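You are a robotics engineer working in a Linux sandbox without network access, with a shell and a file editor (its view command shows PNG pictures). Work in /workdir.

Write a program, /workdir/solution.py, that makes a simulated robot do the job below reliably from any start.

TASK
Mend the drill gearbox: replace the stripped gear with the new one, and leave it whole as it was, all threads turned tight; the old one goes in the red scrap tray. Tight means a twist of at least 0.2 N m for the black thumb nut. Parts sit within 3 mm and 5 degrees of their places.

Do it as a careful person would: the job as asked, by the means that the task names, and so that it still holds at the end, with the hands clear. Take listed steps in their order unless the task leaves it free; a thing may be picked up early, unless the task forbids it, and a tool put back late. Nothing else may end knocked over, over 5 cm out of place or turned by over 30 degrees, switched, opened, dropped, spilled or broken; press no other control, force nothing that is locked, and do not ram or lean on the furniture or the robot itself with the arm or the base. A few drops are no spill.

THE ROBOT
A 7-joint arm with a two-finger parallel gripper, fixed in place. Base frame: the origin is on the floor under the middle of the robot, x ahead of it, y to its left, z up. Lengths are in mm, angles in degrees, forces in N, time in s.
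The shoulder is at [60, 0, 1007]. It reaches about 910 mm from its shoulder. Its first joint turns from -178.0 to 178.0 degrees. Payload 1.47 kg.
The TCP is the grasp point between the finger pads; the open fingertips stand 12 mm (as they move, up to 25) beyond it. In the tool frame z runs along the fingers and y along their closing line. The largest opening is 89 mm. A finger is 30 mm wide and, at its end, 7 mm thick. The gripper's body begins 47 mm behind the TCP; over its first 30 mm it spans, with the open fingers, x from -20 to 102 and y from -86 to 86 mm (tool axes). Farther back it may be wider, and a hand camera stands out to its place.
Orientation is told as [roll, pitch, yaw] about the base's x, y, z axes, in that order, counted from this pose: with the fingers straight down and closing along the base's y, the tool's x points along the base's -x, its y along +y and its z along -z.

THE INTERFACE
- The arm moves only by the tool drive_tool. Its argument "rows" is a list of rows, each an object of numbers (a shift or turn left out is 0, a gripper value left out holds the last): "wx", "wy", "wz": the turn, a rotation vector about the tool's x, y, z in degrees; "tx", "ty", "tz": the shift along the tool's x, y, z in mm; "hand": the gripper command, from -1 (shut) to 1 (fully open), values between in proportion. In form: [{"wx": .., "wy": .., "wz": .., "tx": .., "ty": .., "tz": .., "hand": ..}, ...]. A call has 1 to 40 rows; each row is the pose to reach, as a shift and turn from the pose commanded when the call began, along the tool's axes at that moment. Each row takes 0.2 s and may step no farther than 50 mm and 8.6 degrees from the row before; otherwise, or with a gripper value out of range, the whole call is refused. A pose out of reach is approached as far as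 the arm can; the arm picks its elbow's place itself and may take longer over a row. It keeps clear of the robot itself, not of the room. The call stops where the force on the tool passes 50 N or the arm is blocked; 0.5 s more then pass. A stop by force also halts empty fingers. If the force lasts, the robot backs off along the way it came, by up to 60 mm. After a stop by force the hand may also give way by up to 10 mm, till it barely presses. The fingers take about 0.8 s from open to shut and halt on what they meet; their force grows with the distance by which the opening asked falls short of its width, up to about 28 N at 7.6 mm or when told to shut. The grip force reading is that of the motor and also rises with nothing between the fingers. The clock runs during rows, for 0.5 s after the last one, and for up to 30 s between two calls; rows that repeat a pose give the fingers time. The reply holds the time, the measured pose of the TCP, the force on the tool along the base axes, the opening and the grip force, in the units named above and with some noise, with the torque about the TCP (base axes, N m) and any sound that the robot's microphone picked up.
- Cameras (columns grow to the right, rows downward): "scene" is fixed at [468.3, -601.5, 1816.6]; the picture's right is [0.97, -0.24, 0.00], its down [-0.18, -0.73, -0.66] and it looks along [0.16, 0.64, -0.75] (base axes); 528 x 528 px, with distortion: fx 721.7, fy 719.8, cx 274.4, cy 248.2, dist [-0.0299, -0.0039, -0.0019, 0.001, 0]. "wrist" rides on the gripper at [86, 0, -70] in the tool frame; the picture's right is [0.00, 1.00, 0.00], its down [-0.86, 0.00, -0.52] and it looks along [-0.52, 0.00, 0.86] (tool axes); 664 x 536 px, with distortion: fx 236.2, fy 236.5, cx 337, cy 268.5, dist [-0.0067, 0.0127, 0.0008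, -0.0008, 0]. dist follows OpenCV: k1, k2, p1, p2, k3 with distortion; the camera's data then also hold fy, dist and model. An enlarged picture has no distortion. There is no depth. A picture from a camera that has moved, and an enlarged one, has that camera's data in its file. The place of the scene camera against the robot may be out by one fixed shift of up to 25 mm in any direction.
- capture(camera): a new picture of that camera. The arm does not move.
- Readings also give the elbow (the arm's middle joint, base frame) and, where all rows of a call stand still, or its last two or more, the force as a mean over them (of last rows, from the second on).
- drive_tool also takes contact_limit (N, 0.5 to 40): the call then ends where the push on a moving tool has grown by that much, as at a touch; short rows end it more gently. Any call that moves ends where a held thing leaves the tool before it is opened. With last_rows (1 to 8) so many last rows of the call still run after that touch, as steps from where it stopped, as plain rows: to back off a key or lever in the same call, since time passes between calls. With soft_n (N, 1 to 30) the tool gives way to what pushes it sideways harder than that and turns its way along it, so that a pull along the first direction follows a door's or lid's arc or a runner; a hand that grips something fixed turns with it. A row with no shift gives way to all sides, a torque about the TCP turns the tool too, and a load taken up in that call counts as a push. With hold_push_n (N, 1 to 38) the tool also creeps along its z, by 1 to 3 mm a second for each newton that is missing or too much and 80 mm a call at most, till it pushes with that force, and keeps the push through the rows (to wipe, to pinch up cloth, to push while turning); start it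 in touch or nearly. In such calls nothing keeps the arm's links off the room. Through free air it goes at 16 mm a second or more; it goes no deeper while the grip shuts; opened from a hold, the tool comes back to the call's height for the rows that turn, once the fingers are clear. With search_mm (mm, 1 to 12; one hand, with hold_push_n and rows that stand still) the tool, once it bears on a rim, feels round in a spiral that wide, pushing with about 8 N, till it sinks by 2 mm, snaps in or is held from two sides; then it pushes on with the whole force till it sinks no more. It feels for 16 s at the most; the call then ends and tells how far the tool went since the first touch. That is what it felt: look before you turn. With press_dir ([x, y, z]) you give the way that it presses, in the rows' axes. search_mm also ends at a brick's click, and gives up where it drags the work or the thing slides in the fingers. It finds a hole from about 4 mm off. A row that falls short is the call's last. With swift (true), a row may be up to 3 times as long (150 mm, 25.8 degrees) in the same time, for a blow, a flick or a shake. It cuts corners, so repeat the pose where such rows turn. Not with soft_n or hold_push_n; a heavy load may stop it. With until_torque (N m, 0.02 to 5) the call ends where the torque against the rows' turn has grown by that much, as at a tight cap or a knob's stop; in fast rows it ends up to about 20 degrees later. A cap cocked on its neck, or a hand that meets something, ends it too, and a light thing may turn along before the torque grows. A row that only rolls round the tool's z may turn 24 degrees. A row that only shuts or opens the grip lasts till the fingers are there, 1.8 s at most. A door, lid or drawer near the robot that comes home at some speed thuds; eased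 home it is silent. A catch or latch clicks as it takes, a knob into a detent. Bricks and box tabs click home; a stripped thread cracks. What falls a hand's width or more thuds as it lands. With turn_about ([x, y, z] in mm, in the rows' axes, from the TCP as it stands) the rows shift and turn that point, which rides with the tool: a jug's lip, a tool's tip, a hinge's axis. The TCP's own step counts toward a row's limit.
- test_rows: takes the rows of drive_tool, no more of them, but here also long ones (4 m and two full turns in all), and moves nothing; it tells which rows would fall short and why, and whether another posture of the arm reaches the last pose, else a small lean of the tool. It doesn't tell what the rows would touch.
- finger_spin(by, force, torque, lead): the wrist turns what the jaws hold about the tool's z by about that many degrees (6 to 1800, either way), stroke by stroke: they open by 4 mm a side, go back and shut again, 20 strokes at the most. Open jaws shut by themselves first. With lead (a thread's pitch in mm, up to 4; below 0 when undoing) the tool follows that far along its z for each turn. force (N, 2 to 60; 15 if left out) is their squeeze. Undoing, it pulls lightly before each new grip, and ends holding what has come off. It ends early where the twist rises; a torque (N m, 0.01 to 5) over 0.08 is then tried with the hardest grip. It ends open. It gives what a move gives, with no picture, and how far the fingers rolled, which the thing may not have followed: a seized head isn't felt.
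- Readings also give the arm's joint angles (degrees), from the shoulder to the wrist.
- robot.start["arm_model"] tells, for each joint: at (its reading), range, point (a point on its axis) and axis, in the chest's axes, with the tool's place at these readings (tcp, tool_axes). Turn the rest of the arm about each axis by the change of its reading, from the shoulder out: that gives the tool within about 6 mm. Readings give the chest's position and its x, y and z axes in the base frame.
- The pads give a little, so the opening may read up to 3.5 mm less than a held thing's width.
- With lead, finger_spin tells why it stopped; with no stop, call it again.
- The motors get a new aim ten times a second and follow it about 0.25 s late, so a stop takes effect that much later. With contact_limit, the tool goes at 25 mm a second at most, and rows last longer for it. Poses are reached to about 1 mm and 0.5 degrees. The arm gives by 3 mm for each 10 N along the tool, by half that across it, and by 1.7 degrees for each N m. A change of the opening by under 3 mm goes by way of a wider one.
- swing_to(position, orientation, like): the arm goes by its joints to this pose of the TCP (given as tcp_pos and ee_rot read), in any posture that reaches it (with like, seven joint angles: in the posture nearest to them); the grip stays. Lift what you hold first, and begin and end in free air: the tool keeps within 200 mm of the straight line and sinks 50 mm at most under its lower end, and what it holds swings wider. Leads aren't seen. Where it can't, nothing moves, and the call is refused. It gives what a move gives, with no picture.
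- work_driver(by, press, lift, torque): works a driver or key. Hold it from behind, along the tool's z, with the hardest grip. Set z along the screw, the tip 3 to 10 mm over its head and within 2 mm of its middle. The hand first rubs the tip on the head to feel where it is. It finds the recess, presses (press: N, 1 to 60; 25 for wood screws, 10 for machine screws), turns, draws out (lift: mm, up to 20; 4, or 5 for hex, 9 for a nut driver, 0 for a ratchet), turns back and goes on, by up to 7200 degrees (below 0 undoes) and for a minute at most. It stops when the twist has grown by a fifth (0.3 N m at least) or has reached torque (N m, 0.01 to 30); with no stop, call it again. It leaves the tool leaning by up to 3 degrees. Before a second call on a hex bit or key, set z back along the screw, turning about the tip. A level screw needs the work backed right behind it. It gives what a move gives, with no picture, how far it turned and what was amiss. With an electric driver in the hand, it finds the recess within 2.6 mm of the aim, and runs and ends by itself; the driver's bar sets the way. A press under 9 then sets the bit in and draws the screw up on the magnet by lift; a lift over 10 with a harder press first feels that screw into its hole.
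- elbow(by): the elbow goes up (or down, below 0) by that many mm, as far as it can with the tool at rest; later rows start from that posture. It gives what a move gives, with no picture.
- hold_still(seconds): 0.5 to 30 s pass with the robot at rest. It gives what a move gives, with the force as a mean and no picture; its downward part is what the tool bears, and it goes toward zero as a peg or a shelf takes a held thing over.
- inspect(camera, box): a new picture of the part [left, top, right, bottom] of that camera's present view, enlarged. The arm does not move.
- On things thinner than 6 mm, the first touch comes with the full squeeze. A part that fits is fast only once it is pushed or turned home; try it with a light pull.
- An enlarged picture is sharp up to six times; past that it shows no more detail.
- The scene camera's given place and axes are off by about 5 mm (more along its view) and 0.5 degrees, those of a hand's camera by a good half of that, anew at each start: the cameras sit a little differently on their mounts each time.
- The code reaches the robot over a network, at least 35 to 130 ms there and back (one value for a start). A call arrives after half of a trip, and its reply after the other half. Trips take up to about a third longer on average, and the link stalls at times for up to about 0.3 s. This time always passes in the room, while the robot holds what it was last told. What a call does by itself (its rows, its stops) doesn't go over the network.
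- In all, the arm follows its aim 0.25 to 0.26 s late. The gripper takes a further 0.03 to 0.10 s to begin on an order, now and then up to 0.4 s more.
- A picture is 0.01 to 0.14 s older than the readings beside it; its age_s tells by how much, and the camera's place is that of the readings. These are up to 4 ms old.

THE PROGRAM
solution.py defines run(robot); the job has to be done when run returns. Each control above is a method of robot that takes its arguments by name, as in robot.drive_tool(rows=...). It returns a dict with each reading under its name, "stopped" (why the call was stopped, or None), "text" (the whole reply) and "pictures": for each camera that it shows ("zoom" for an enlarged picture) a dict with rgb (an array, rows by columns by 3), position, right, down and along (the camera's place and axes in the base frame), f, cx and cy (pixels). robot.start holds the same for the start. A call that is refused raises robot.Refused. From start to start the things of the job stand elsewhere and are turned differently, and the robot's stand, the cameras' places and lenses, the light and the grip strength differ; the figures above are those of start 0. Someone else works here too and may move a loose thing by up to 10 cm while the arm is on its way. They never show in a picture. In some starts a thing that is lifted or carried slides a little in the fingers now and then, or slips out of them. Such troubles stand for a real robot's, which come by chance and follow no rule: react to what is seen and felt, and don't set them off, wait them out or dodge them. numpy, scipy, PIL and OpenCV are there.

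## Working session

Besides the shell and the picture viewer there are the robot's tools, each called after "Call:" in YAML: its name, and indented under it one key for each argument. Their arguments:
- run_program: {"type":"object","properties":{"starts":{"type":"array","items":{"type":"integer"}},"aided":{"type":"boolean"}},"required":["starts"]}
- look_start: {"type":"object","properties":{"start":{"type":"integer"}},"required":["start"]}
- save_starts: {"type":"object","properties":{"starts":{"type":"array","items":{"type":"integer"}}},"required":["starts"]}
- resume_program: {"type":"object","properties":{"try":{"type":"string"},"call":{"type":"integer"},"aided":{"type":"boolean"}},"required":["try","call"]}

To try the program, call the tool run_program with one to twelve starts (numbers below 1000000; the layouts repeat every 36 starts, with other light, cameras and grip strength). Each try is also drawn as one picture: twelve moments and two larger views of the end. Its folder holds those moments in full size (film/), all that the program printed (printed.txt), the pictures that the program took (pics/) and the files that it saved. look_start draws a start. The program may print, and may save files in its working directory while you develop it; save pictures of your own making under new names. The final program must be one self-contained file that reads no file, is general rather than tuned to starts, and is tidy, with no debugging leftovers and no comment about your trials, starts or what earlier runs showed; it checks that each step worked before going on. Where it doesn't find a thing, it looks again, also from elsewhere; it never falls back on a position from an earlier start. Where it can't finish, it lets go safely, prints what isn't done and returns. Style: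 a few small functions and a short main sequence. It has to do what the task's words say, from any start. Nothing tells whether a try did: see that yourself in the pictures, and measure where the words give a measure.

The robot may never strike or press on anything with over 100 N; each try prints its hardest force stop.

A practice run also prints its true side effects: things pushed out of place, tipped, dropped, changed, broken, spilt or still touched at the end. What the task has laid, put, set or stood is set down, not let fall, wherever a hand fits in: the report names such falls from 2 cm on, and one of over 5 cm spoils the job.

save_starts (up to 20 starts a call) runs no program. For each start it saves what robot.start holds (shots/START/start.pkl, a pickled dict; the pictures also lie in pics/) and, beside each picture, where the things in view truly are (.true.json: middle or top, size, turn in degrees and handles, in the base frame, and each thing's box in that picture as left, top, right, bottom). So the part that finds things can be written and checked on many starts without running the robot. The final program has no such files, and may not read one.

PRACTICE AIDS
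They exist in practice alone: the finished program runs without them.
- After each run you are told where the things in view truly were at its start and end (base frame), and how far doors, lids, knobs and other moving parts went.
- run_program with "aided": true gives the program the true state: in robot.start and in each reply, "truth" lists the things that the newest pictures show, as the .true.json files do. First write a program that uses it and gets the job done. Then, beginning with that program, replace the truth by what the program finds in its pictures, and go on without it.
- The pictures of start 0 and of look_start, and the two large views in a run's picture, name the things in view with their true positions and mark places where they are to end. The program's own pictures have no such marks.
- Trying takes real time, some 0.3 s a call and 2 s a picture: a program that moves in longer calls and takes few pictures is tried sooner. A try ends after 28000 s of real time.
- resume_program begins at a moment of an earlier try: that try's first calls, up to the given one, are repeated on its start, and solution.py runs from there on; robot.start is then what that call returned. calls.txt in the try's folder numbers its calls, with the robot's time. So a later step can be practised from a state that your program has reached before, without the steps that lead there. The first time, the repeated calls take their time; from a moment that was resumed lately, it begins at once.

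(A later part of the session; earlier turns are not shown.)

```bash
cd /workdir && ls && wc -l src/* dev/* && cat build.sh
```

```text
build.sh
data
dev
pics
runs
shots
solution.py
src
src_v1
src_v2
start0
tools
v
view
  136 src/a_view.py
  151 src/b_arm.py
   64 src/c_part.py
  113 src/c_pose.py
  225 src/d_bench.py
  415 src/e_job.py
   95 dev/base.py
   66 dev/dbg.py
   64 dev/drop.py
   19 dev/e1.py
   16 dev/e10.py
   24 dev/e11.py
   26 dev/e12.py
    8 dev/e13.py
    8 dev/e14.py
   19 dev/e15.py
   12 dev/e2.py
   13 dev/e3.py
   20 dev/e4.py
   16 dev/e5.py
   31 dev/e6.py
   16 dev/e7.py
   20 dev/e8.py
   23 dev/e9.py
   21 dev/grid.py
   37 dev/loop.py
   27 dev/s1.py
 1685 total
#!/bin/bash
cd /workdir; cat src/*.py "$@" > solution.py; python3 -c "import ast;ast.parse(open('/workdir/solution.py').read())"
```

```bash
cd /workdir && cat src/a_view.py src/b_arm.py
```

```text
from contextlib import suppress
from dataclasses import dataclass
from functools import cached_property
from itertools import product

import cv2
import numpy as np
from scipy.optimize import least_squares, minimize
from scipy.spatial.transform import Rotation

BENCH = 740.0
STUD = 61.0
NUT_TOP = 142.5
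COVER_TOP = 145.8


def unit(degrees):
    return np.array([np.cos(np.radians(degrees)), np.sin(np.radians(degrees))])


def bearing(vector):
    return np.degrees(np.arctan2(vector[1], vector[0]))


def wrap(degrees, period=360.0):
    return (degrees + period / 2) % period - period / 2


def turn_by(vector):
    return Rotation.from_rotvec(vector, degrees=True).as_matrix()


def grid(half, step):
    """Offsets (x, y) of a square grid round its middle."""
    ticks = np.arange(-round(half / step), round(half / step) + 1) * step
    return np.stack(np.meshgrid(ticks, ticks, indexing='ij'), -1)


def disc(radius, step):
    return np.hypot(*grid(radius, step).T) < radius + step / 3


def spread(image, kernel):
    return cv2.filter2D(np.float32(image), -1, np.float32(kernel), borderType=cv2.BORDER_CONSTANT)


def share(image, region):
    """The share of the region that the image covers, for the region laid on every cell."""
    return spread(image, region / region.sum())


def peak(score):
    return np.unravel_index(np.argmax(score), score.shape)


class View:
    """A picture with its camera; mount is the camera's shift and turn from its given place."""

    def __init__(self, picture, mount=np.zeros(6)):
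        self.picture = picture
        self.rgb = np.float32(picture['rgb'])
        axes = np.column_stack([picture['right'], picture['down'], picture['along']])
        self.position = picture['position'] + axes @ mount[:3]
        self.axes = axes @ turn_by(mount[3:])

    def pixels(self, points):
        picture = self.picture
        x, y, z = np.moveaxis((points - self.position) @ self.axes, -1, 0)
        x, y = x / np.maximum(z, 1), y / np.maximum(z, 1)
        k1, k2, p1, p2, k3 = picture.get('dist', np.zeros(5))
        r2 = np.minimum(x * x + y * y, 4)
        gain = 1 + r2 * (k1 + r2 * (k2 + r2 * k3))
        u = x * gain + 2 * p1 * x * y + p2 * (r2 + 2 * x * x)
        v = y * gain + 2 * p2 * x * y + p1 * (r2 + 2 * y * y)
        return np.stack([picture['cx'] + picture['f'] * u, picture['cy'] + picture.get('fy', picture['f']) * v], -1)

    def flat(self, image, places, z):
        """The image as it falls on the places (x, y) of a level plane."""
        points = np.concatenate([places, np.full(places.shape[:-1], z)[..., None]], -1)
        return cv2.remap(np.float32(image), np.float32(self.pixels(points)), None, cv2.INTER_LINEAR)

    @cached_property
    def colours(self):
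        """Masks of the colours that matter, with the green mat as the standard of light."""
        rgb = cv2.GaussianBlur(self.rgb, (0, 0), 0.6) + 2
        greenish = rgb[..., 1] > 1.1 * np.maximum(rgb[..., 0], rgb[..., 2])
        standard = np.median(rgb[greenish], 0) if greenish.mean() > 0.01 else np.full(3, 120.0)
        r, g, b = np.moveaxis(rgb / standard * [0.78, 1, 0.78], -1, 0)
        mat = (g > 1.13 * r) & (g > 1.13 * b) & (g < 1.7 * r) & (g > 0.2)
        plain = ~mat & (np.maximum(r, b) < 1.25 * np.minimum(r, b)) & (g < 1.25 * r) & (r < 1.25 * g)
        warm = ~mat & (r > 0.95 * g) & (r < 1.9 * g) & (g > 1.2 * b)
        return dict(mat=mat, dark=plain & (g < 1.1), pale=plain & (g > 0.7), red=(r > 1.5 * g) & (b > 0.7 * g),
                    warm=warm, brass=warm & ((b < 0.45 * g) | (r < 1.25 * g)), dull=~mat & ~warm & (g < 1.3))


def ring_map(view, places, z, radii):
    """For each place of a square grid, the share of these level circles round it that shows as an edge."""
    step = places[1, 0, 0] - places[0, 0, 0]
    image = cv2.GaussianBlur(view.flat(np.sqrt(view.rgb + 4), places, z), (0, 0), 1.2)
    gx, gy = np.gradient(image, axis=(0, 1))
    edges = ((gx + 1j * gy) ** 2).sum(-1) / ((gx * gx + gy * gy).sum(-1) + 0.01)
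    around = grid(max(radii) + 4 * step, step) @ [1, 1j]
    rings = [np.exp(-0.5 * ((abs(around) - radius) / step) ** 2) for radius in radii]
    kernel = sum(ring / ring.sum() for ring in rings) * np.exp(2j * np.angle(around)) / len(radii)
    return spread(edges.real, kernel.real) + spread(edges.imag, kernel.imag)


def find_rings(view, guess, radii, reach):
    """The middle of level, concentric circles within reach of the guess, and how well they show (0 to 1)."""
    offsets = grid(max(radii) + reach + 1, 0.2)
    score = ring_map(view, guess[:2] + offsets, guess[2], radii)
    i, j = peak(np.where(np.abs(offsets).max(-1) <= reach, score, -1))
    weights = np.maximum(score[i - 3:i + 4, j - 3:j + 4] - 0.85 * abs(score[i, j]), 0)[..., None] + 1e-9
    middle = (offsets[i - 3:i + 4, j - 3:j + 4] * weights).sum((0, 1)) / weights.sum()
    return guess + np.r_[middle, 0], score[i, j]


def spot_gearbox(view, near, half, step):
    """The best match for two dark nuts beside a grey cover over a wooden base: score, place, long axis."""
    places, masks = near + grid(half, step), view.colours
    rims = ring_map(view, near + grid(half, step / 3), BENCH + NUT_TOP, [12.5])
    dull = view.flat(masks['dull'], places, BENCH + NUT_TOP)
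    nuts = cv2.dilate(rims, np.ones((5, 5)))[::3, ::3].clip(0) * share(dull, disc(9, step))
    grey = view.flat(masks['pale'], places, BENCH + 128)
    wood, mat = view.flat(masks['warm'], places, BENCH + 10), view.flat(masks['mat'], places, BENCH)
    offsets, best = grid(130, step), (0, near, 0)
    for axis in np.arange(0, 180, step):
        along, across = offsets @ unit(axis), np.abs(offsets @ unit(axis + 90))
        base = (np.abs(along) < 95) & (across < 40)
        score = (np.minimum(*(share(nuts, np.hypot(along - side, across) < step) for side in (STUD, -STUD)))
                 * share(grey, np.hypot(np.maximum(np.abs(along) - 12, 0), across) < 34)
                 * np.minimum(share(wood, base) / 0.25, 1)
                 * np.minimum(share(mat, (np.abs(along) < 125) & (across < 100) & ~base) / 0.25, 1))
        if score.max() > best[0]:
            best = score.max(), places[peak(score)], axis
    return best


SHOULDER = np.array([60.0, 0.0, 1007.0])
UP = np.array([0.0, 0.0, 1.0])
HALF_TURN = np.diag([-1.0, 1.0, -1.0])
CAMERA = dict(position=[86, 0, -70], right=[0, 1, 0], down=[-0.856, 0, -0.517], along=[-0.517, 0, 0.856])


class Stuck(Exception):
    """The job can't go on."""


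class Dropped(Exception):
    """The held part is no longer between the fingers."""


def azimuth(place):
    return bearing((place[..., :2] - SHOULDER[:2]).T)


def tool_axes(heading, tilt=(0, 0)):
    """The axes of the upright tool with its camera toward the heading, tilted by a level rotation vector."""
    return turn_by([*tilt, 0]) @ turn_by([0, 0, heading]) @ np.diag([1.0, -1.0, -1.0])


def pitched(heading, pitch):
    """The tool's axes with the camera's side raised by the pitch."""
    return tool_axes(heading, pitch * unit(heading - 90))


def in_reach(position, axes):
    offset = position - SHOULDER
    along, across = offset @ axes[:, 2], np.linalg.norm(np.cross(offset, axes[:, 2]), axis=-1)
    return np.abs(np.hypot(along - 246.7, across - 76) - 457) < 187


def pose_at(position, heading, pitch):
    """Position, heading and tilt, with the tool leaning toward the robot as far as the reach needs it."""
    tilts = pitch * unit(heading - 90) + np.outer(range(45), unit(azimuth(position) - 90))
    return np.r_[position, heading, tilts[np.argmax([in_reach(position, tool_axes(heading, tilt)) for tilt in tilts])]]


def hand(opening):
    return float(np.clip(2 * opening / 89 - 1, -1, 1))


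class Arm:
    """Moves in base coordinates. It keeps the commanded pose beside the measured position and axes."""

    def __init__(self, robot):
        self.robot, self.mount, self.pitch, self.adrift = robot, np.zeros(6), 0, True
        self.settle()
        self.accept()

    @property
    def aim(self):
        return self.pose[:3]

    @property
    def heading(self):
        return self.pose[3]

    def read(self, reply):
        self.position, self.width, self.joints = np.array(reply['tcp_pos']), reply['width'], reply['joint angles']
        self.axes = Rotation.from_euler('xyz', reply['ee_rot'], degrees=True).as_matrix() @ HALF_TURN
        self.adrift |= 'out of reach' in reply['text']
        return reply['stopped']

    def settle(self):
        self.read(self.robot.hold_still(seconds=0.5))

    def measured_pose(self):
        tilt = np.cross(-UP, self.axes[:, 2])
        tilt *= np.degrees(np.arccos(-self.axes[2, 2].clip(-1, 1))) / (np.linalg.norm(tilt) + 1e-9)
        by_joint = azimuth(self.position) - self.joints[6]
        return np.r_[self.position, by_joint + wrap(bearing(turn_by(-tilt) @ self.axes[:, 0]) - by_joint), tilt[:2]]

    def accept(self):
        """Take the measured pose for the commanded one, which holds only roughly till the next swing."""
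        self.pose, self.adrift = self.measured_pose(), True

    def swing(self, pose, joints):
        orientation = Rotation.from_matrix(tool_axes(pose[3], pose[4:]) @ HALF_TURN).as_euler('xyz', degrees=True)
        self.read(self.robot.swing_to(position=pose[:3].tolist(), orientation=orientation.tolist(), like=joints))
        self.pose, self.adrift = pose, False

    def face(self, place):
        """Swing to a high pose toward the place, elbow up and wrist in the middle of its range."""
        heading, self.pitch = float(azimuth(place)), 0
        self.swing(np.r_[SHOULDER[:2] + 450 * unit(heading), BENCH + 350, heading, 0, 0], [heading, 0, 0, 90, 0, 90, 0])

    def rows(self, poses):
        axes = tool_axes(self.heading, self.pose[4:])
        turns = Rotation.from_matrix([axes.T @ tool_axes(pose[3], pose[4:]) for pose in poses]).as_rotvec(degrees=True)
        return [dict(zip(('tx', 'ty', 'tz', 'wx', 'wy', 'wz'), row)) for row in np.c_[(poses[:, :3] - self.aim) @ axes, turns].tolist()]

    def move(self, position, heading=None, pitch=None, step=40, **options):
        """Go in a straight line. Returns why it stopped, or None."""
        self.pitch = self.pitch if pitch is None else pitch
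        start, end = self.pose, pose_at(position, self.heading if heading is None else heading, self.pitch)
        way = end - start
        count = int(max(np.linalg.norm(way[:3]) / step, np.linalg.norm(way[3:] * [1, 1.5, 1.5]) / 7.5)) + 1
        for leg in np.array_split(np.linspace(start, end, count + 1)[1:], -(-count // 22)):
            stopped = self.read(self.robot.drive_tool(rows=self.rows(leg), **options))
            if not stopped:
                self.pose = leg[-1]
            elif "row's line" in stopped:
                self.pose = start + way * ((self.position - start[:3]) @ way[:3] / (way[:3] @ way[:3] + 1e-9))
                return stopped
            else:
                self.accept()
                if 'left the tool' in stopped:
                    raise Dropped
                return stopped

    def feel(self):
        """Push down lightly and feel round till the held part sinks. False if it doesn't."""
        stopped = self.read(self.robot.drive_tool(rows=[dict(tz=0)] * 3, hold_push_n=8, search_mm=3))
        self.accept()
        return bool(stopped)

    def roll(self, heading, rise=0.0, opening=None, **options):
        """Set the fingers if asked, then roll quickly about the tool's axis to the heading."""
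        turn, rows = heading - self.heading, [] if opening is None else [dict(hand=hand(opening))]
        for part in np.linspace(0, 1, int(abs(turn) / 24.01) + 2)[1:]:
            rows.append(dict(wz=float(-turn * part), tz=float(-rise * part)))
        stopped = self.read(self.robot.drive_tool(rows=rows, **options))
        part = np.clip((self.measured_pose()[3] - self.heading) / (turn + 1e-9), 0, 1) if stopped else 1
        self.pose = self.pose + np.r_[0, 0, rise, turn, 0, 0] * part
        self.adrift |= bool(stopped)
        return stopped

    def fingers(self, opening):
        self.read(self.robot.drive_tool(rows=[dict(hand=hand(opening))]))

    def look(self, point=None, radius=None):
        """A picture from the hand at rest; enlarged to the given radius round a point, if there is one."""
        self.settle()
        camera = {key: self.axes @ value for key, value in CAMERA.items()}
        camera['position'] += self.position
        if point is None:
            picture = self.robot.capture(camera='wrist')['pictures']['wrist']
        else:
            lens = self.robot.start['pictures']['wrist']
            size = np.array(lens['rgb'].shape[1::-1])
            half = lens['f'] * radius / ((point - camera['position']) @ camera['along'])
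            half = size * np.clip(half / size[1], 1 / 12, 1 / 2)
            middle = np.clip(View(dict(lens, **camera), self.mount).pixels(point), half, size - half)
            box = [int(edge) for edge in np.r_[middle - half, middle + half]]
            picture = self.robot.inspect(camera='wrist', box=box)['pictures']['zoom']
        return View(dict(picture, position=camera['position']), self.mount)
```

```bash
cd /workdir && cat src/c_part.py src/c_pose.py
```

```text
def stadium(radius, stretch, step):
    """Evenly spaced points round a level circle that is stretched along x, back to the first one."""
    ring = unit(np.arange(1, 362, 2))
    ring = radius * ring + [[stretch], [0]] * np.sign(ring)
    run = np.r_[0, np.cumsum(np.hypot(*np.diff(ring)))]
    stops = np.linspace(0, run[-1], max(int(run[-1] / step), 8) + 1)
    return np.column_stack([np.interp(stops, run, ring[0]), np.interp(stops, run, ring[1]), 0 * stops])


@dataclass(eq=False)
class Part:
    """Sizes in mm. A part's place is the middle of its top face."""
    name: str
    colour: str
    rings: tuple            # radii of the circles on the top face
    drums: tuple            # its body: radius, stretch, and depth of the top and of the foot of each piece
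    width: float            # between the fingers
    opening: float          # of the fingers on their way to it
    grip: float             # height of the TCP over the top face
    entry: float            # height over its seat at which it meets the shaft or stud
    seat: np.ndarray = None
    place: np.ndarray = None
    axes: np.ndarray = None
    held: tuple = None      # its place and axes in the tool's frame

    def __post_init__(self):
        self.height = max(foot for *_, foot in self.drums)
        self.radius = max(radius + stretch for radius, stretch, *_ in self.drums)
        self.round = not any(stretch for _, stretch, *_ in self.drums)

    def lies(self, place, axes):
        """Note a pose that was seen; of the two that look the same, the one nearer to the last."""
        if len(self.drums) == 1 and axes[2, 2] < 0:
            place, axes = place - axes[:, 2] * self.height, axes * [1, -1, -1]
        if self.round:
            axes = turn_by([0, 0, bearing(axes[:, 2])]) @ turn_by([0, np.degrees(np.arccos(axes[2, 2].clip(-1, 1))), 0])
        self.place, self.axes = place, axes if axes[:, 1] @ self.axes[:, 1] > 0 else axes * [-1, -1, 1]

    def faces(self, place, axes):
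        """For each drum, points on its top and foot."""
        return [place + np.vstack([stadium(radius * scale, stretch, 8) - depth * UP for depth in depths for scale in (1, 0.6, 0.2)]) @ axes.T
                for radius, stretch, *depths in self.drums]


def thumb_nut():
    return Part('thumb nut', 'dark', (3.25, 12.5), ((12.7, 0, 0, 9.5), (6.7, 0, 9.5, 15)), 25.5, 36, 11.5, 14)


def gear(name, colour):
    return Part(name, colour, (4.25, 9), ((9, 0, 0, 18), (25, 0, 18, 28)), 17.7, 30, 9.5, 45)


def double_gear():
    return Part('double gear', 'dark', (3.25, 8), ((8, 0, 0, 18), (19.3, 0, 18, 26), (9, 0, 26, 38)), 15.5, 28, 9.5, 46)


def nylon_bush():
    return Part('bush', 'pale', (4.3, 9.6), ((9.5, 0, 0, 13),), 18.9, 30, 13.5, 17)


def gearbox_cover():
    return Part('cover', 'pale', (4, 7), ((11, 0, 0, 18), (35, 15, 18, 56), (11, 62, 18.5, 24)), 70, 89, -20, 36)


class Matcher:
    """Compares a part's edges and colour with one view, at a scale of so many mm to a pixel."""

    def __init__(self, part, view, place, step):
        self.part, self.view, self.step = part, view, step
        self.scale = min((place - view.position) @ view.axes[:, 2] / view.picture['f'] / step, 1)
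        shrink = dict(dsize=None, fx=self.scale, fy=self.scale, interpolation=cv2.INTER_AREA)
        mat = view.colours['mat']
        shadowless = np.where(mat[..., None], (view.rgb[mat].sum(0) + 1) / (mat.sum() + 1), view.rgb)
        gy, gx = np.gradient(cv2.GaussianBlur(cv2.resize(np.sqrt(shadowless + 4), **shrink), (0, 0), BLUR), axis=(0, 1))
        edges = ((gx + 1j * gy) ** 2).sum(-1) / ((gx * gx + gy * gy).sum(-1) + SOFT)
        colour = cv2.resize(np.float32(view.colours[part.colour]), **shrink)
        self.features = np.float32(np.dstack([edges.real, edges.imag, colour - 1, np.ones_like(colour)]))
        loops = [stadium(radius, stretch, 2 * step) - depth * UP for radius, stretch, *depths in part.drums for depth in depths]
        loops += [stadium(part.rings[0], 0, 2 * step) - depth * UP for depth in (0, part.height)]
        self.rims = np.vstack([np.stack([loop[:-1], loop[1:]], 1) for loop in loops])
        self.core = np.vstack([stadium(0.75 * radius, stretch, 5 * step) - (top + foot) / 2 * UP for radius, stretch, top, foot in part.drums])

    def pixels(self, points):
        return (self.view.pixels(points) + 0.5) * self.scale - 0.5

    def visible_edges(self, eye):
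        """Short pieces of the rims and flanks that an eye at this place in the part's frame sees."""
        pieces = [self.rims]
        for (radius, stretch, top, foot), side in product(self.part.drums, (90, -90)):
            out = unit(bearing(eye) + side)
            line = np.r_[radius * out + [stretch * np.sign(out[0]), 0], 0] - np.outer(np.linspace(top, foot, 5), UP)
            pieces.append(np.stack([line[:-1], line[1:]], 1))
        pieces = np.vstack(pieces)
        toward = eye / np.linalg.norm(eye) * self.part.radius
        x, y, z = (pieces.mean(1) + np.geomspace(0.06, 2, 10)[:, None, None] * toward).T
        hidden = [(np.hypot(np.maximum(np.abs(x) - stretch, 0), y) < radius - 0.4) & (top < -z) & (-z < foot)
                  for radius, stretch, top, foot in self.part.drums]
        return pieces[~np.any(hidden, (0, 2))]

    def marks(self, place, axes):
        """The pixels that tell of the part in that pose, and the weights of the features there."""
        ends = self.pixels(place + self.visible_edges((self.view.position - place) @ axes) @ axes.T)
        run = (ends[:, 1] - ends[:, 0]) @ [1, 1j] * self.step / (10 * self.part.radius)
        edges = -run * run / (abs(run) + 1e-9)
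        weights = np.vstack([np.c_[edges.real, edges.imag, 0 * abs(run), -TAU * abs(run)], np.full((len(self.core), 4), [0, 0, TINT / len(self.core), 0])])
        return np.vstack([ends.mean(1), self.pixels(place + self.core @ axes.T)]), weights

    def score(self, place, axes):
        pixels, weights = self.marks(place, axes)
        return (cv2.remap(self.features, np.float32(pixels[None]), None, cv2.INTER_LINEAR)[0] * weights).sum()

    def score_map(self, place, axes):
        """The score for the part shifted so that its place falls on each pixel."""
        pixels, weights = self.marks(place, axes)
        offsets = np.rint(pixels - self.pixels(place)).astype(int)
        half = np.abs(offsets).max()
        kernel = np.zeros((2 * half + 1, 2 * half + 1, 4))
        np.add.at(kernel, (offsets[:, 1] + half, offsets[:, 0] + half), weights)
        return sum(spread(self.features[..., k], kernel[..., k]) for k in range(3)) + weights[:, 3].sum()


BLUR, SOFT, TINT, TAU, FINE = 1.0, 0.1, 0.3, 0.2, 24


def attitudes(part):
    """Ways in which the part can be turned, about 13 degrees apart."""
    for tilt in np.arange(0, 181, 12):
        for heading in np.linspace(0, 360, int(28 * np.sin(np.radians(tilt))) + 1, endpoint=False):
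            for spin in (0,) if part.round else range(0, 180, 12):
                yield turn_by([0, 0, heading]) @ turn_by([0, tilt, 0]) @ turn_by([0, 0, spin])


def agreed(scores):
    """The mean of the views' scores without the worst, as something may stand in its way."""
    return (np.sum(scores, 0) - np.min(scores, 0)) / (len(scores) - 1)


def rough_poses(part, views, guess, possible):
    """The few best, distinct poses on a grid round the guess: middle and axes."""
    step = part.radius / 13
    matchers = [Matcher(part, view, guess, step) for view in views]
    ticks = np.linspace(-1, 1, 41) * (18 + part.radius / 2)
    shifts = np.stack(np.meshgrid(ticks, ticks, ticks[::2]), -1).reshape(len(ticks), -1, 3)
    barred = ~possible(guess + shifts)
    moves, poses, chosen = [m.pixels(guess + shifts) - m.pixels(guess) for m in matchers], [], []
    for axes in attitudes(part):
        place = guess + axes[:, 2] * part.height / 2
        score = agreed([cv2.remap(m.score_map(place, axes), np.float32(m.pixels(place) + move), None, cv2.INTER_LINEAR)
                        for m, move in zip(matchers, moves)]) - barred
        poses.append((score.max(), guess + shifts[peak(score)], axes))
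    for _, middle, axes in sorted(poses, key=lambda pose: -pose[0]):
        if len(chosen) < 6 and all(axes[:, 2] @ other[:, 2] < 0.93 for _, other in chosen):
            chosen.append((middle, axes))
    return chosen


def refine(part, views, middle, axes):
    """The pose nearby that fits the views best: score, place, axes."""
    def posed(change):
        turned = turn_by(change[3:] * 4) @ axes
        return middle + change[:3] * part.radius / 13 + turned[:, 2] * part.height / 2, turned

    change = np.zeros(6)
    for step in (part.radius / 13, part.radius / FINE):
        matchers = [Matcher(part, view, middle, step) for view in views]
        fit = minimize(lambda change: -agreed([m.score(*posed(change)) for m in matchers]), change, method='Nelder-Mead',
                       options=dict(initial_simplex=change + np.eye(7, 6) - 0.2, maxfev=150, xatol=0.1, fatol=0.002))
        change = fit.x
    return -fit.fun, *posed(change)


def locate(part, views, guess, possible):
    """The poses near the guess that fit the views and put the part's middle where it can be: score, place, axes."""
    poses = [refine(part, views, *pose) for pose in rough_poses(part, views, guess, possible)]
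    return [(score, place, axes) for score, place, axes in poses if possible(place - axes[:, 2] * part.height / 2)]
```

```bash
cd /workdir && cat src/d_bench.py
```

```text
TRAVEL = 210.0
CELL = 3.0
PITCHES = np.arange(-30, 61, 5)
MARGINS = np.array([0, 3, 6, 9, 12, 18, 24, 36])


def outlines(mask):
    return cv2.findContours(mask, cv2.RETR_EXTERNAL, cv2.CHAIN_APPROX_SIMPLE)[0]


def slab(x0, x1, y0, y1, z, step=12):
    """Points on a level rectangle and on its mirror image across y = 0."""
    x, y = np.meshgrid(np.linspace(x0, x1, int((x1 - x0) / step) + 2), np.linspace(y0, y1, int((y1 - y0) / step) + 2))
    return np.vstack([np.column_stack([x.ravel(), side * y.ravel(), np.full(x.size, z)]) for side in (1, -1)])


def fingertip(opening):
    """How far the fingers stand beyond the TCP."""
    return 24.5 - 12.5 * (opening / 89) ** 2


def hand_outline(width, opening):
    """Points on the underside of the closing fingers, the gripper, its camera and the wrist, in the tool's axes."""
    gap = opening / 2
    fingers = [(gap + 7, fingertip(width)), (gap + 12, 8), (gap + 22, -14), (gap + 36, -32), (gap * 0.74 + 56, -45)]
    body = [(-38, 38, 54, -47), (-58, -38, 19, -83), (-58, -38, 19, -122), (76, 112, 22, -63), (76, 112, 22, -103)]
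    return np.vstack([slab(-15, 15, width / 2, y, z, 7) for y, z in fingers] + [slab(x0, x1, 0, y, z) for x0, x1, y, z in body]
                     + [slab(-65, 65, 0, 65, z, 30) for z in range(-160, -330, -40)])


class Bench:
    """The gearbox's place, and a map round it. u points away from the robot, v along the gearbox to the left."""

    def __init__(self, middle, axis, z=BENCH):
        self.middle, self.z = middle, z
        self.out = azimuth(middle) + wrap(axis + 90 - azimuth(middle), 180)
        self.frame = np.array([unit(self.out), unit(self.out + 90)])
        self.uv = grid(450, CELL)
        self.cells = middle + self.uv @ self.frame
        self.parts, self.gearbox, self.free_at_first = [], self.bare_gearbox(), None

    def at(self, u, v, height):
        return np.r_[self.middle + np.array([u, v]) @ self.frame, self.z + height]

    def index(self, points):
        cells = np.rint((points[..., :2] - self.middle) @ self.frame.T / CELL).astype(int) + len(self.uv) // 2
        return tuple(np.moveaxis(cells.clip(0, len(self.uv) - 1), -1, 0))

    def bare_gearbox(self):
        """The heights of its base, posts, housing, shafts and studs."""
        u, v = np.abs(self.uv).transpose(2, 0, 1)
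        bowl = np.hypot(u, np.maximum(v - 15, 0))
        return np.max([12.0 * self.within(43, 98), 72 * self.within(30, 77), 78 * (bowl < 36), 90 * (np.abs(bowl - 33) < 3),
                       90 * (self.within(13, 74) & (bowl > 33)), 131 * (np.hypot(u, v - 17) < 6), 150 * (np.hypot(u, v - STUD) < 6)], 0)

    def near(self, place, radius):
        return np.linalg.norm(self.cells - place[:2], axis=-1) < radius

    def seen(self, views, colour, height):
        """Where any of the views shows the colour at that height over the bench."""
        return np.uint8(np.any([view.flat(view.colours[colour], self.cells, self.z + height) > 0.5 for view in views], 0))

    def chart(self, views):
        """Map the free mat, what stands on it, and the instruction sheet that leans back from its far edge."""
        clear = np.array([cv2.morphologyEx(self.seen(views, 'mat', height), cv2.MORPH_OPEN, np.ones((3, 3)))
                          for height in range(0, 110, 10)])
        u, v = self.uv[:, 0, 0], self.uv[0, :, 1]
        edge = np.column_stack([np.where(clear[0], u[:, None], 0).max(0), v])[np.abs(v) < 170]
        _, angle, foot = max(((np.abs(edge @ unit(angle) - foot) < 4).sum(), angle, foot)
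                             for angle in range(-30, 31) for foot in edge @ unit(angle))
        self.sheet = 2 * (self.uv @ unit(angle) - foot + 5)
        rim = cv2.convexHull(max(outlines(clear[0]), key=cv2.contourArea))
        inside = cv2.erode(cv2.fillConvexPoly(np.zeros_like(clear[0]), rim, 1), np.ones((5, 5))) & (self.sheet < 0)
        self.standing = np.where(inside, 10 * np.cumprod(1 - clear, 0).sum(0), 45.0)
        self.views, self.mat, self.tray = views, self.standing == 0, self.find_tray(views)
        self.loose = ~self.mat & (self.seen(views, 'red', 4) == 0)
        if self.free_at_first is None:
            self.free_at_first = ~self.loose
        self.standing[self.within(50, 105)] = 0
        if self.tray is not None:
            self.standing[self.near(self.tray, 85) & (self.standing > 25)] = 25

    def within(self, half_u, half_v):
        return (np.abs(self.uv) < [half_u, half_v]).all(-1)

    def find_tray(self, views):
        red = cv2.morphologyEx(self.seen(views, 'red', 12), cv2.MORPH_CLOSE, np.ones((7, 7))) * (self.sheet < 0)
        for (j, i), sides, _ in map(cv2.minAreaRect, outlines(red)):
            if 85 < min(sides) * CELL and max(sides) * CELL < 150:
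                return self.cells[round(i), round(j)]

    def stands(self, part):
        """Whether the part stands upright on the mat; if so, its pose is made exactly that."""
        if part.axes[2, 2] < 0.97 or abs(part.place[2] - self.z - part.height) > 3:
            return False
        part.place, part.axes = np.r_[part.place[:2], self.z + part.height], turn_by([0, 0, bearing(part.axes[:, 0])])
        return True

    def footprint(self, points):
        return cv2.fillConvexPoly(np.zeros(self.uv.shape[:2], np.uint8), cv2.convexHull(np.int32(np.column_stack(self.index(points)[::-1]))), 1)

    def known(self, gripped=None, radius=np.inf):
        """How high the gearbox and its parts stand on each cell, but for the gripped part's drums up to that radius."""
        heights = self.gearbox
        for part in self.placed():
            for drum, points in zip(part.drums, part.faces(part.place, part.axes)):
                if part is not gripped or drum[0] > radius:
                    heights = np.maximum(heights, self.footprint(points) * (points[:, 2].max() - self.z))
        return heights

    def placed(self):
        return [part for part in self.parts if part.place is not None]

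    def taken(self, margin):
        """The cells under the parts whose places are known."""
        cells = sum(self.footprint(np.vstack(part.faces(part.place, part.axes))) for part in self.placed()) + 0 * self.gearbox
        return cv2.dilate(cells, np.uint8(disc(margin, CELL))) > 0

    def roominess(self, gripped=None, radius=np.inf):
        """A function that tells by how many mm each set of points clears what stands on the bench, or -3."""
        heights = np.max([self.standing * ~self.taken(10), self.known(gripped, radius), self.sheet], 0)
        grown = np.float32(np.dstack([cv2.dilate(heights + margin / 3 * (heights > 0), np.uint8(disc(margin, CELL))) for margin in MARGINS]))
        return lambda points: np.r_[-3, MARGINS][(points[..., 2:] - self.z > grown[self.index(points)]).all(-2).sum(-1)]

    def possibility(self, part):
        """A function that tells whether the part can have its middle at a point, neither sunk in nor afloat."""
        known = self.known()
        low = self.z + np.maximum(cv2.erode(known, np.ones((5, 5))) + 3, part.height / 2 - 4)
        high = self.z + cv2.dilate(known, np.uint8(disc(part.radius, CELL))) + np.hypot(part.radius, part.height / 2) + 8
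        return lambda points: (low[self.index(points)] < points[..., 2]) & (points[..., 2] < high[self.index(points)])

    def likely_places(self, part):
        """Where to look for the part, likeliest first: things of its size and colour, and the top of the gearbox."""
        radii = np.hypot(*grid(part.radius + 15, CELL).T)
        core, ring = radii < min(0.6 * part.radius, 25), (radii > part.radius + 3) & (radii < part.radius + 15)
        loose = self.loose & ~self.within(43, 98) & (self.sheet < 0) & ~self.taken(3)
        if part.colour != 'brass':
            loose &= self.free_at_first
        colour = self.seen(self.views, part.colour, part.height / 3)
        score = share(loose, core) ** 2 * (0.2 + 0.8 * share(colour, core)) * share(~self.loose, ring)
        top = self.known()[self.within(20, 30)].mean().clip(100, 125) + 10
        places = [(0.3 - np.linalg.norm(place - part.seat) / 2000, place)
                  for place in (self.at(0, v, top) for v in ((0, -50, 50) if part.round else (0,)))]
        while score.max() > 0.08 and len(places) < 8:
            places.append((score.max(), np.r_[self.cells[peak(score)], self.z + part.height / 2]))
            score[self.near(places[-1][1], part.radius + 20)] = 0
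        return [place for _, place in sorted(places, key=lambda entry: -entry[0])]

    def best_pose(self, positions, headings, pitch, outline, costs=0, gripped=None):
        """Of the tool's positions and headings, the pair with the most room: room, position, heading."""
        room = self.roominess(gripped)
        rooms = np.array([room(positions[:, None] + outline @ pitched(heading, pitch).T) for heading in headings])
        turns = np.abs(np.subtract.outer(headings, azimuth(positions)))
        awkward = (turns > 135 - abs(pitch)) | ~np.array([in_reach(positions, pitched(heading, pitch)) for heading in headings])
        k, n = peak(np.minimum(rooms, 24) + 0.01 * rooms - 50 * (rooms < 3) - costs - 0.002 * turns - 0.2 * turns * awkward - 20 * awkward)
        return rooms[k, n], positions[n], headings[k]


def best_pitch(part, held, hand):
    """The pitch in which the hand best sets the part down, and how far that is from upright and from touching."""
    ups = np.insert(unit(90 - PITCHES) * [[1], [-1]], 1, 0, axis=0)
    falls = (np.vstack(part.faces(*held)) @ ups).min(0) - (hand @ ups).min(0) + 1
    flaws = np.degrees(np.arccos((held[1][:, 2] @ ups).clip(-1, 1))) + 4 * falls.clip(0)
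    return PITCHES[flaws.argmin()], flaws.min()


def holds(part):
    """Ways to close the fingers on the part as it lies: middle, width, heading, and how askew the fingers meet it."""
    axis = part.axes[:, 2]
    for heading in azimuth(part.place) + wrap(bearing(part.axes[:, 1]) - azimuth(part.place) + np.arange(0, 360, 15)):
        x, y, z = np.r_[unit(heading + 90), 0] @ part.axes
        for radius, stretch, top, foot in part.drums if part.round else part.drums[1:2]:
            yield part.place - axis * (top + foot) / 2, 2 * radius, heading, abs(z) if part.round else np.hypot(x, z)
        if part.round:
            yield part.place - axis * part.height / 2, part.height, heading, np.hypot(x, y) + 0.1


def plan_grips(part, bench):
    """Grips with room for the hand that let it set the part upright: cost, position, heading, pitch, width."""
    rooms = {}
    for middle, width, heading, askew in holds(part):
        if askew > 0.45:
            continue
        if width not in rooms:
            rooms[width] = bench.roominess(part, np.inf if width == part.height else width / 2)
        hand = hand_outline(width, min(width + 16, 89))
        for pitch, x, depth in product(range(-30, 61, 15), (-9, 0, 9), (5, 9, 15)):
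            axes = pitched(heading, pitch)
            position = middle - axes @ [x, 0, fingertip(width) - depth]
            room = rooms[width](position + hand @ axes.T)
            if room >= 0 and in_reach(position, axes) and abs(heading - azimuth(position)) < 150 - abs(pitch):
                flaw = best_pitch(part, (axes.T @ (part.place - position), axes.T @ part.axes), hand)[1]
                cost = flaw + 60 * askew + 120 / (room + 3) + 30 / depth + 0.3 * abs(x) + 0.1 * abs(pitch)
                yield cost, position, heading, pitch, width


def gearbox_marks(middle, axis, z):
    """The ring on the cover and the two nuts: places and radii."""
    nuts = [(np.r_[middle + side * unit(axis), z + NUT_TOP], thumb_nut().rings) for side in (STUD, -STUD)]
    return [(np.r_[middle, z + COVER_TOP], gearbox_cover().rings)] + nuts


def calibrate(pictures, bench):
    """Fit the camera's mount and the gearbox's place to close pictures: the mount and the bench, or None."""
    fit = np.r_[np.zeros(6), bench.middle, bench.out + 90, bench.z]
    for reach in (12, 2):
        sightings = []
        for view in (View(picture, fit[:6]) for picture in pictures):
            for k, (place, rings) in enumerate(gearbox_marks(fit[6:8], *fit[8:])):
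                found, score = find_rings(view, place, rings, reach)
                if score > 0.5:
                    scale = (found - view.position) @ view.axes[:, 2] / view.picture['f']
                    sightings.append((view.picture, k, view.pixels(found), scale))
        if len(sightings) < 1.8 * len(pictures):
            return None

        def misses(fit):
            marks = gearbox_marks(fit[6:8], *fit[8:])
            return np.concatenate([(View(picture, fit[:6]).pixels(marks[k][0]) - pixel) * scale
                                   for picture, k, pixel, scale in sightings] + [fit[:3] * 0.01, fit[3:6] * 0.1])
        fit = least_squares(misses, fit, loss='soft_l1', f_scale=0.15).x
    if np.median(np.abs(misses(fit))) < 0.3:
        return fit[:6], Bench(fit[6:8], *fit[8:])
```

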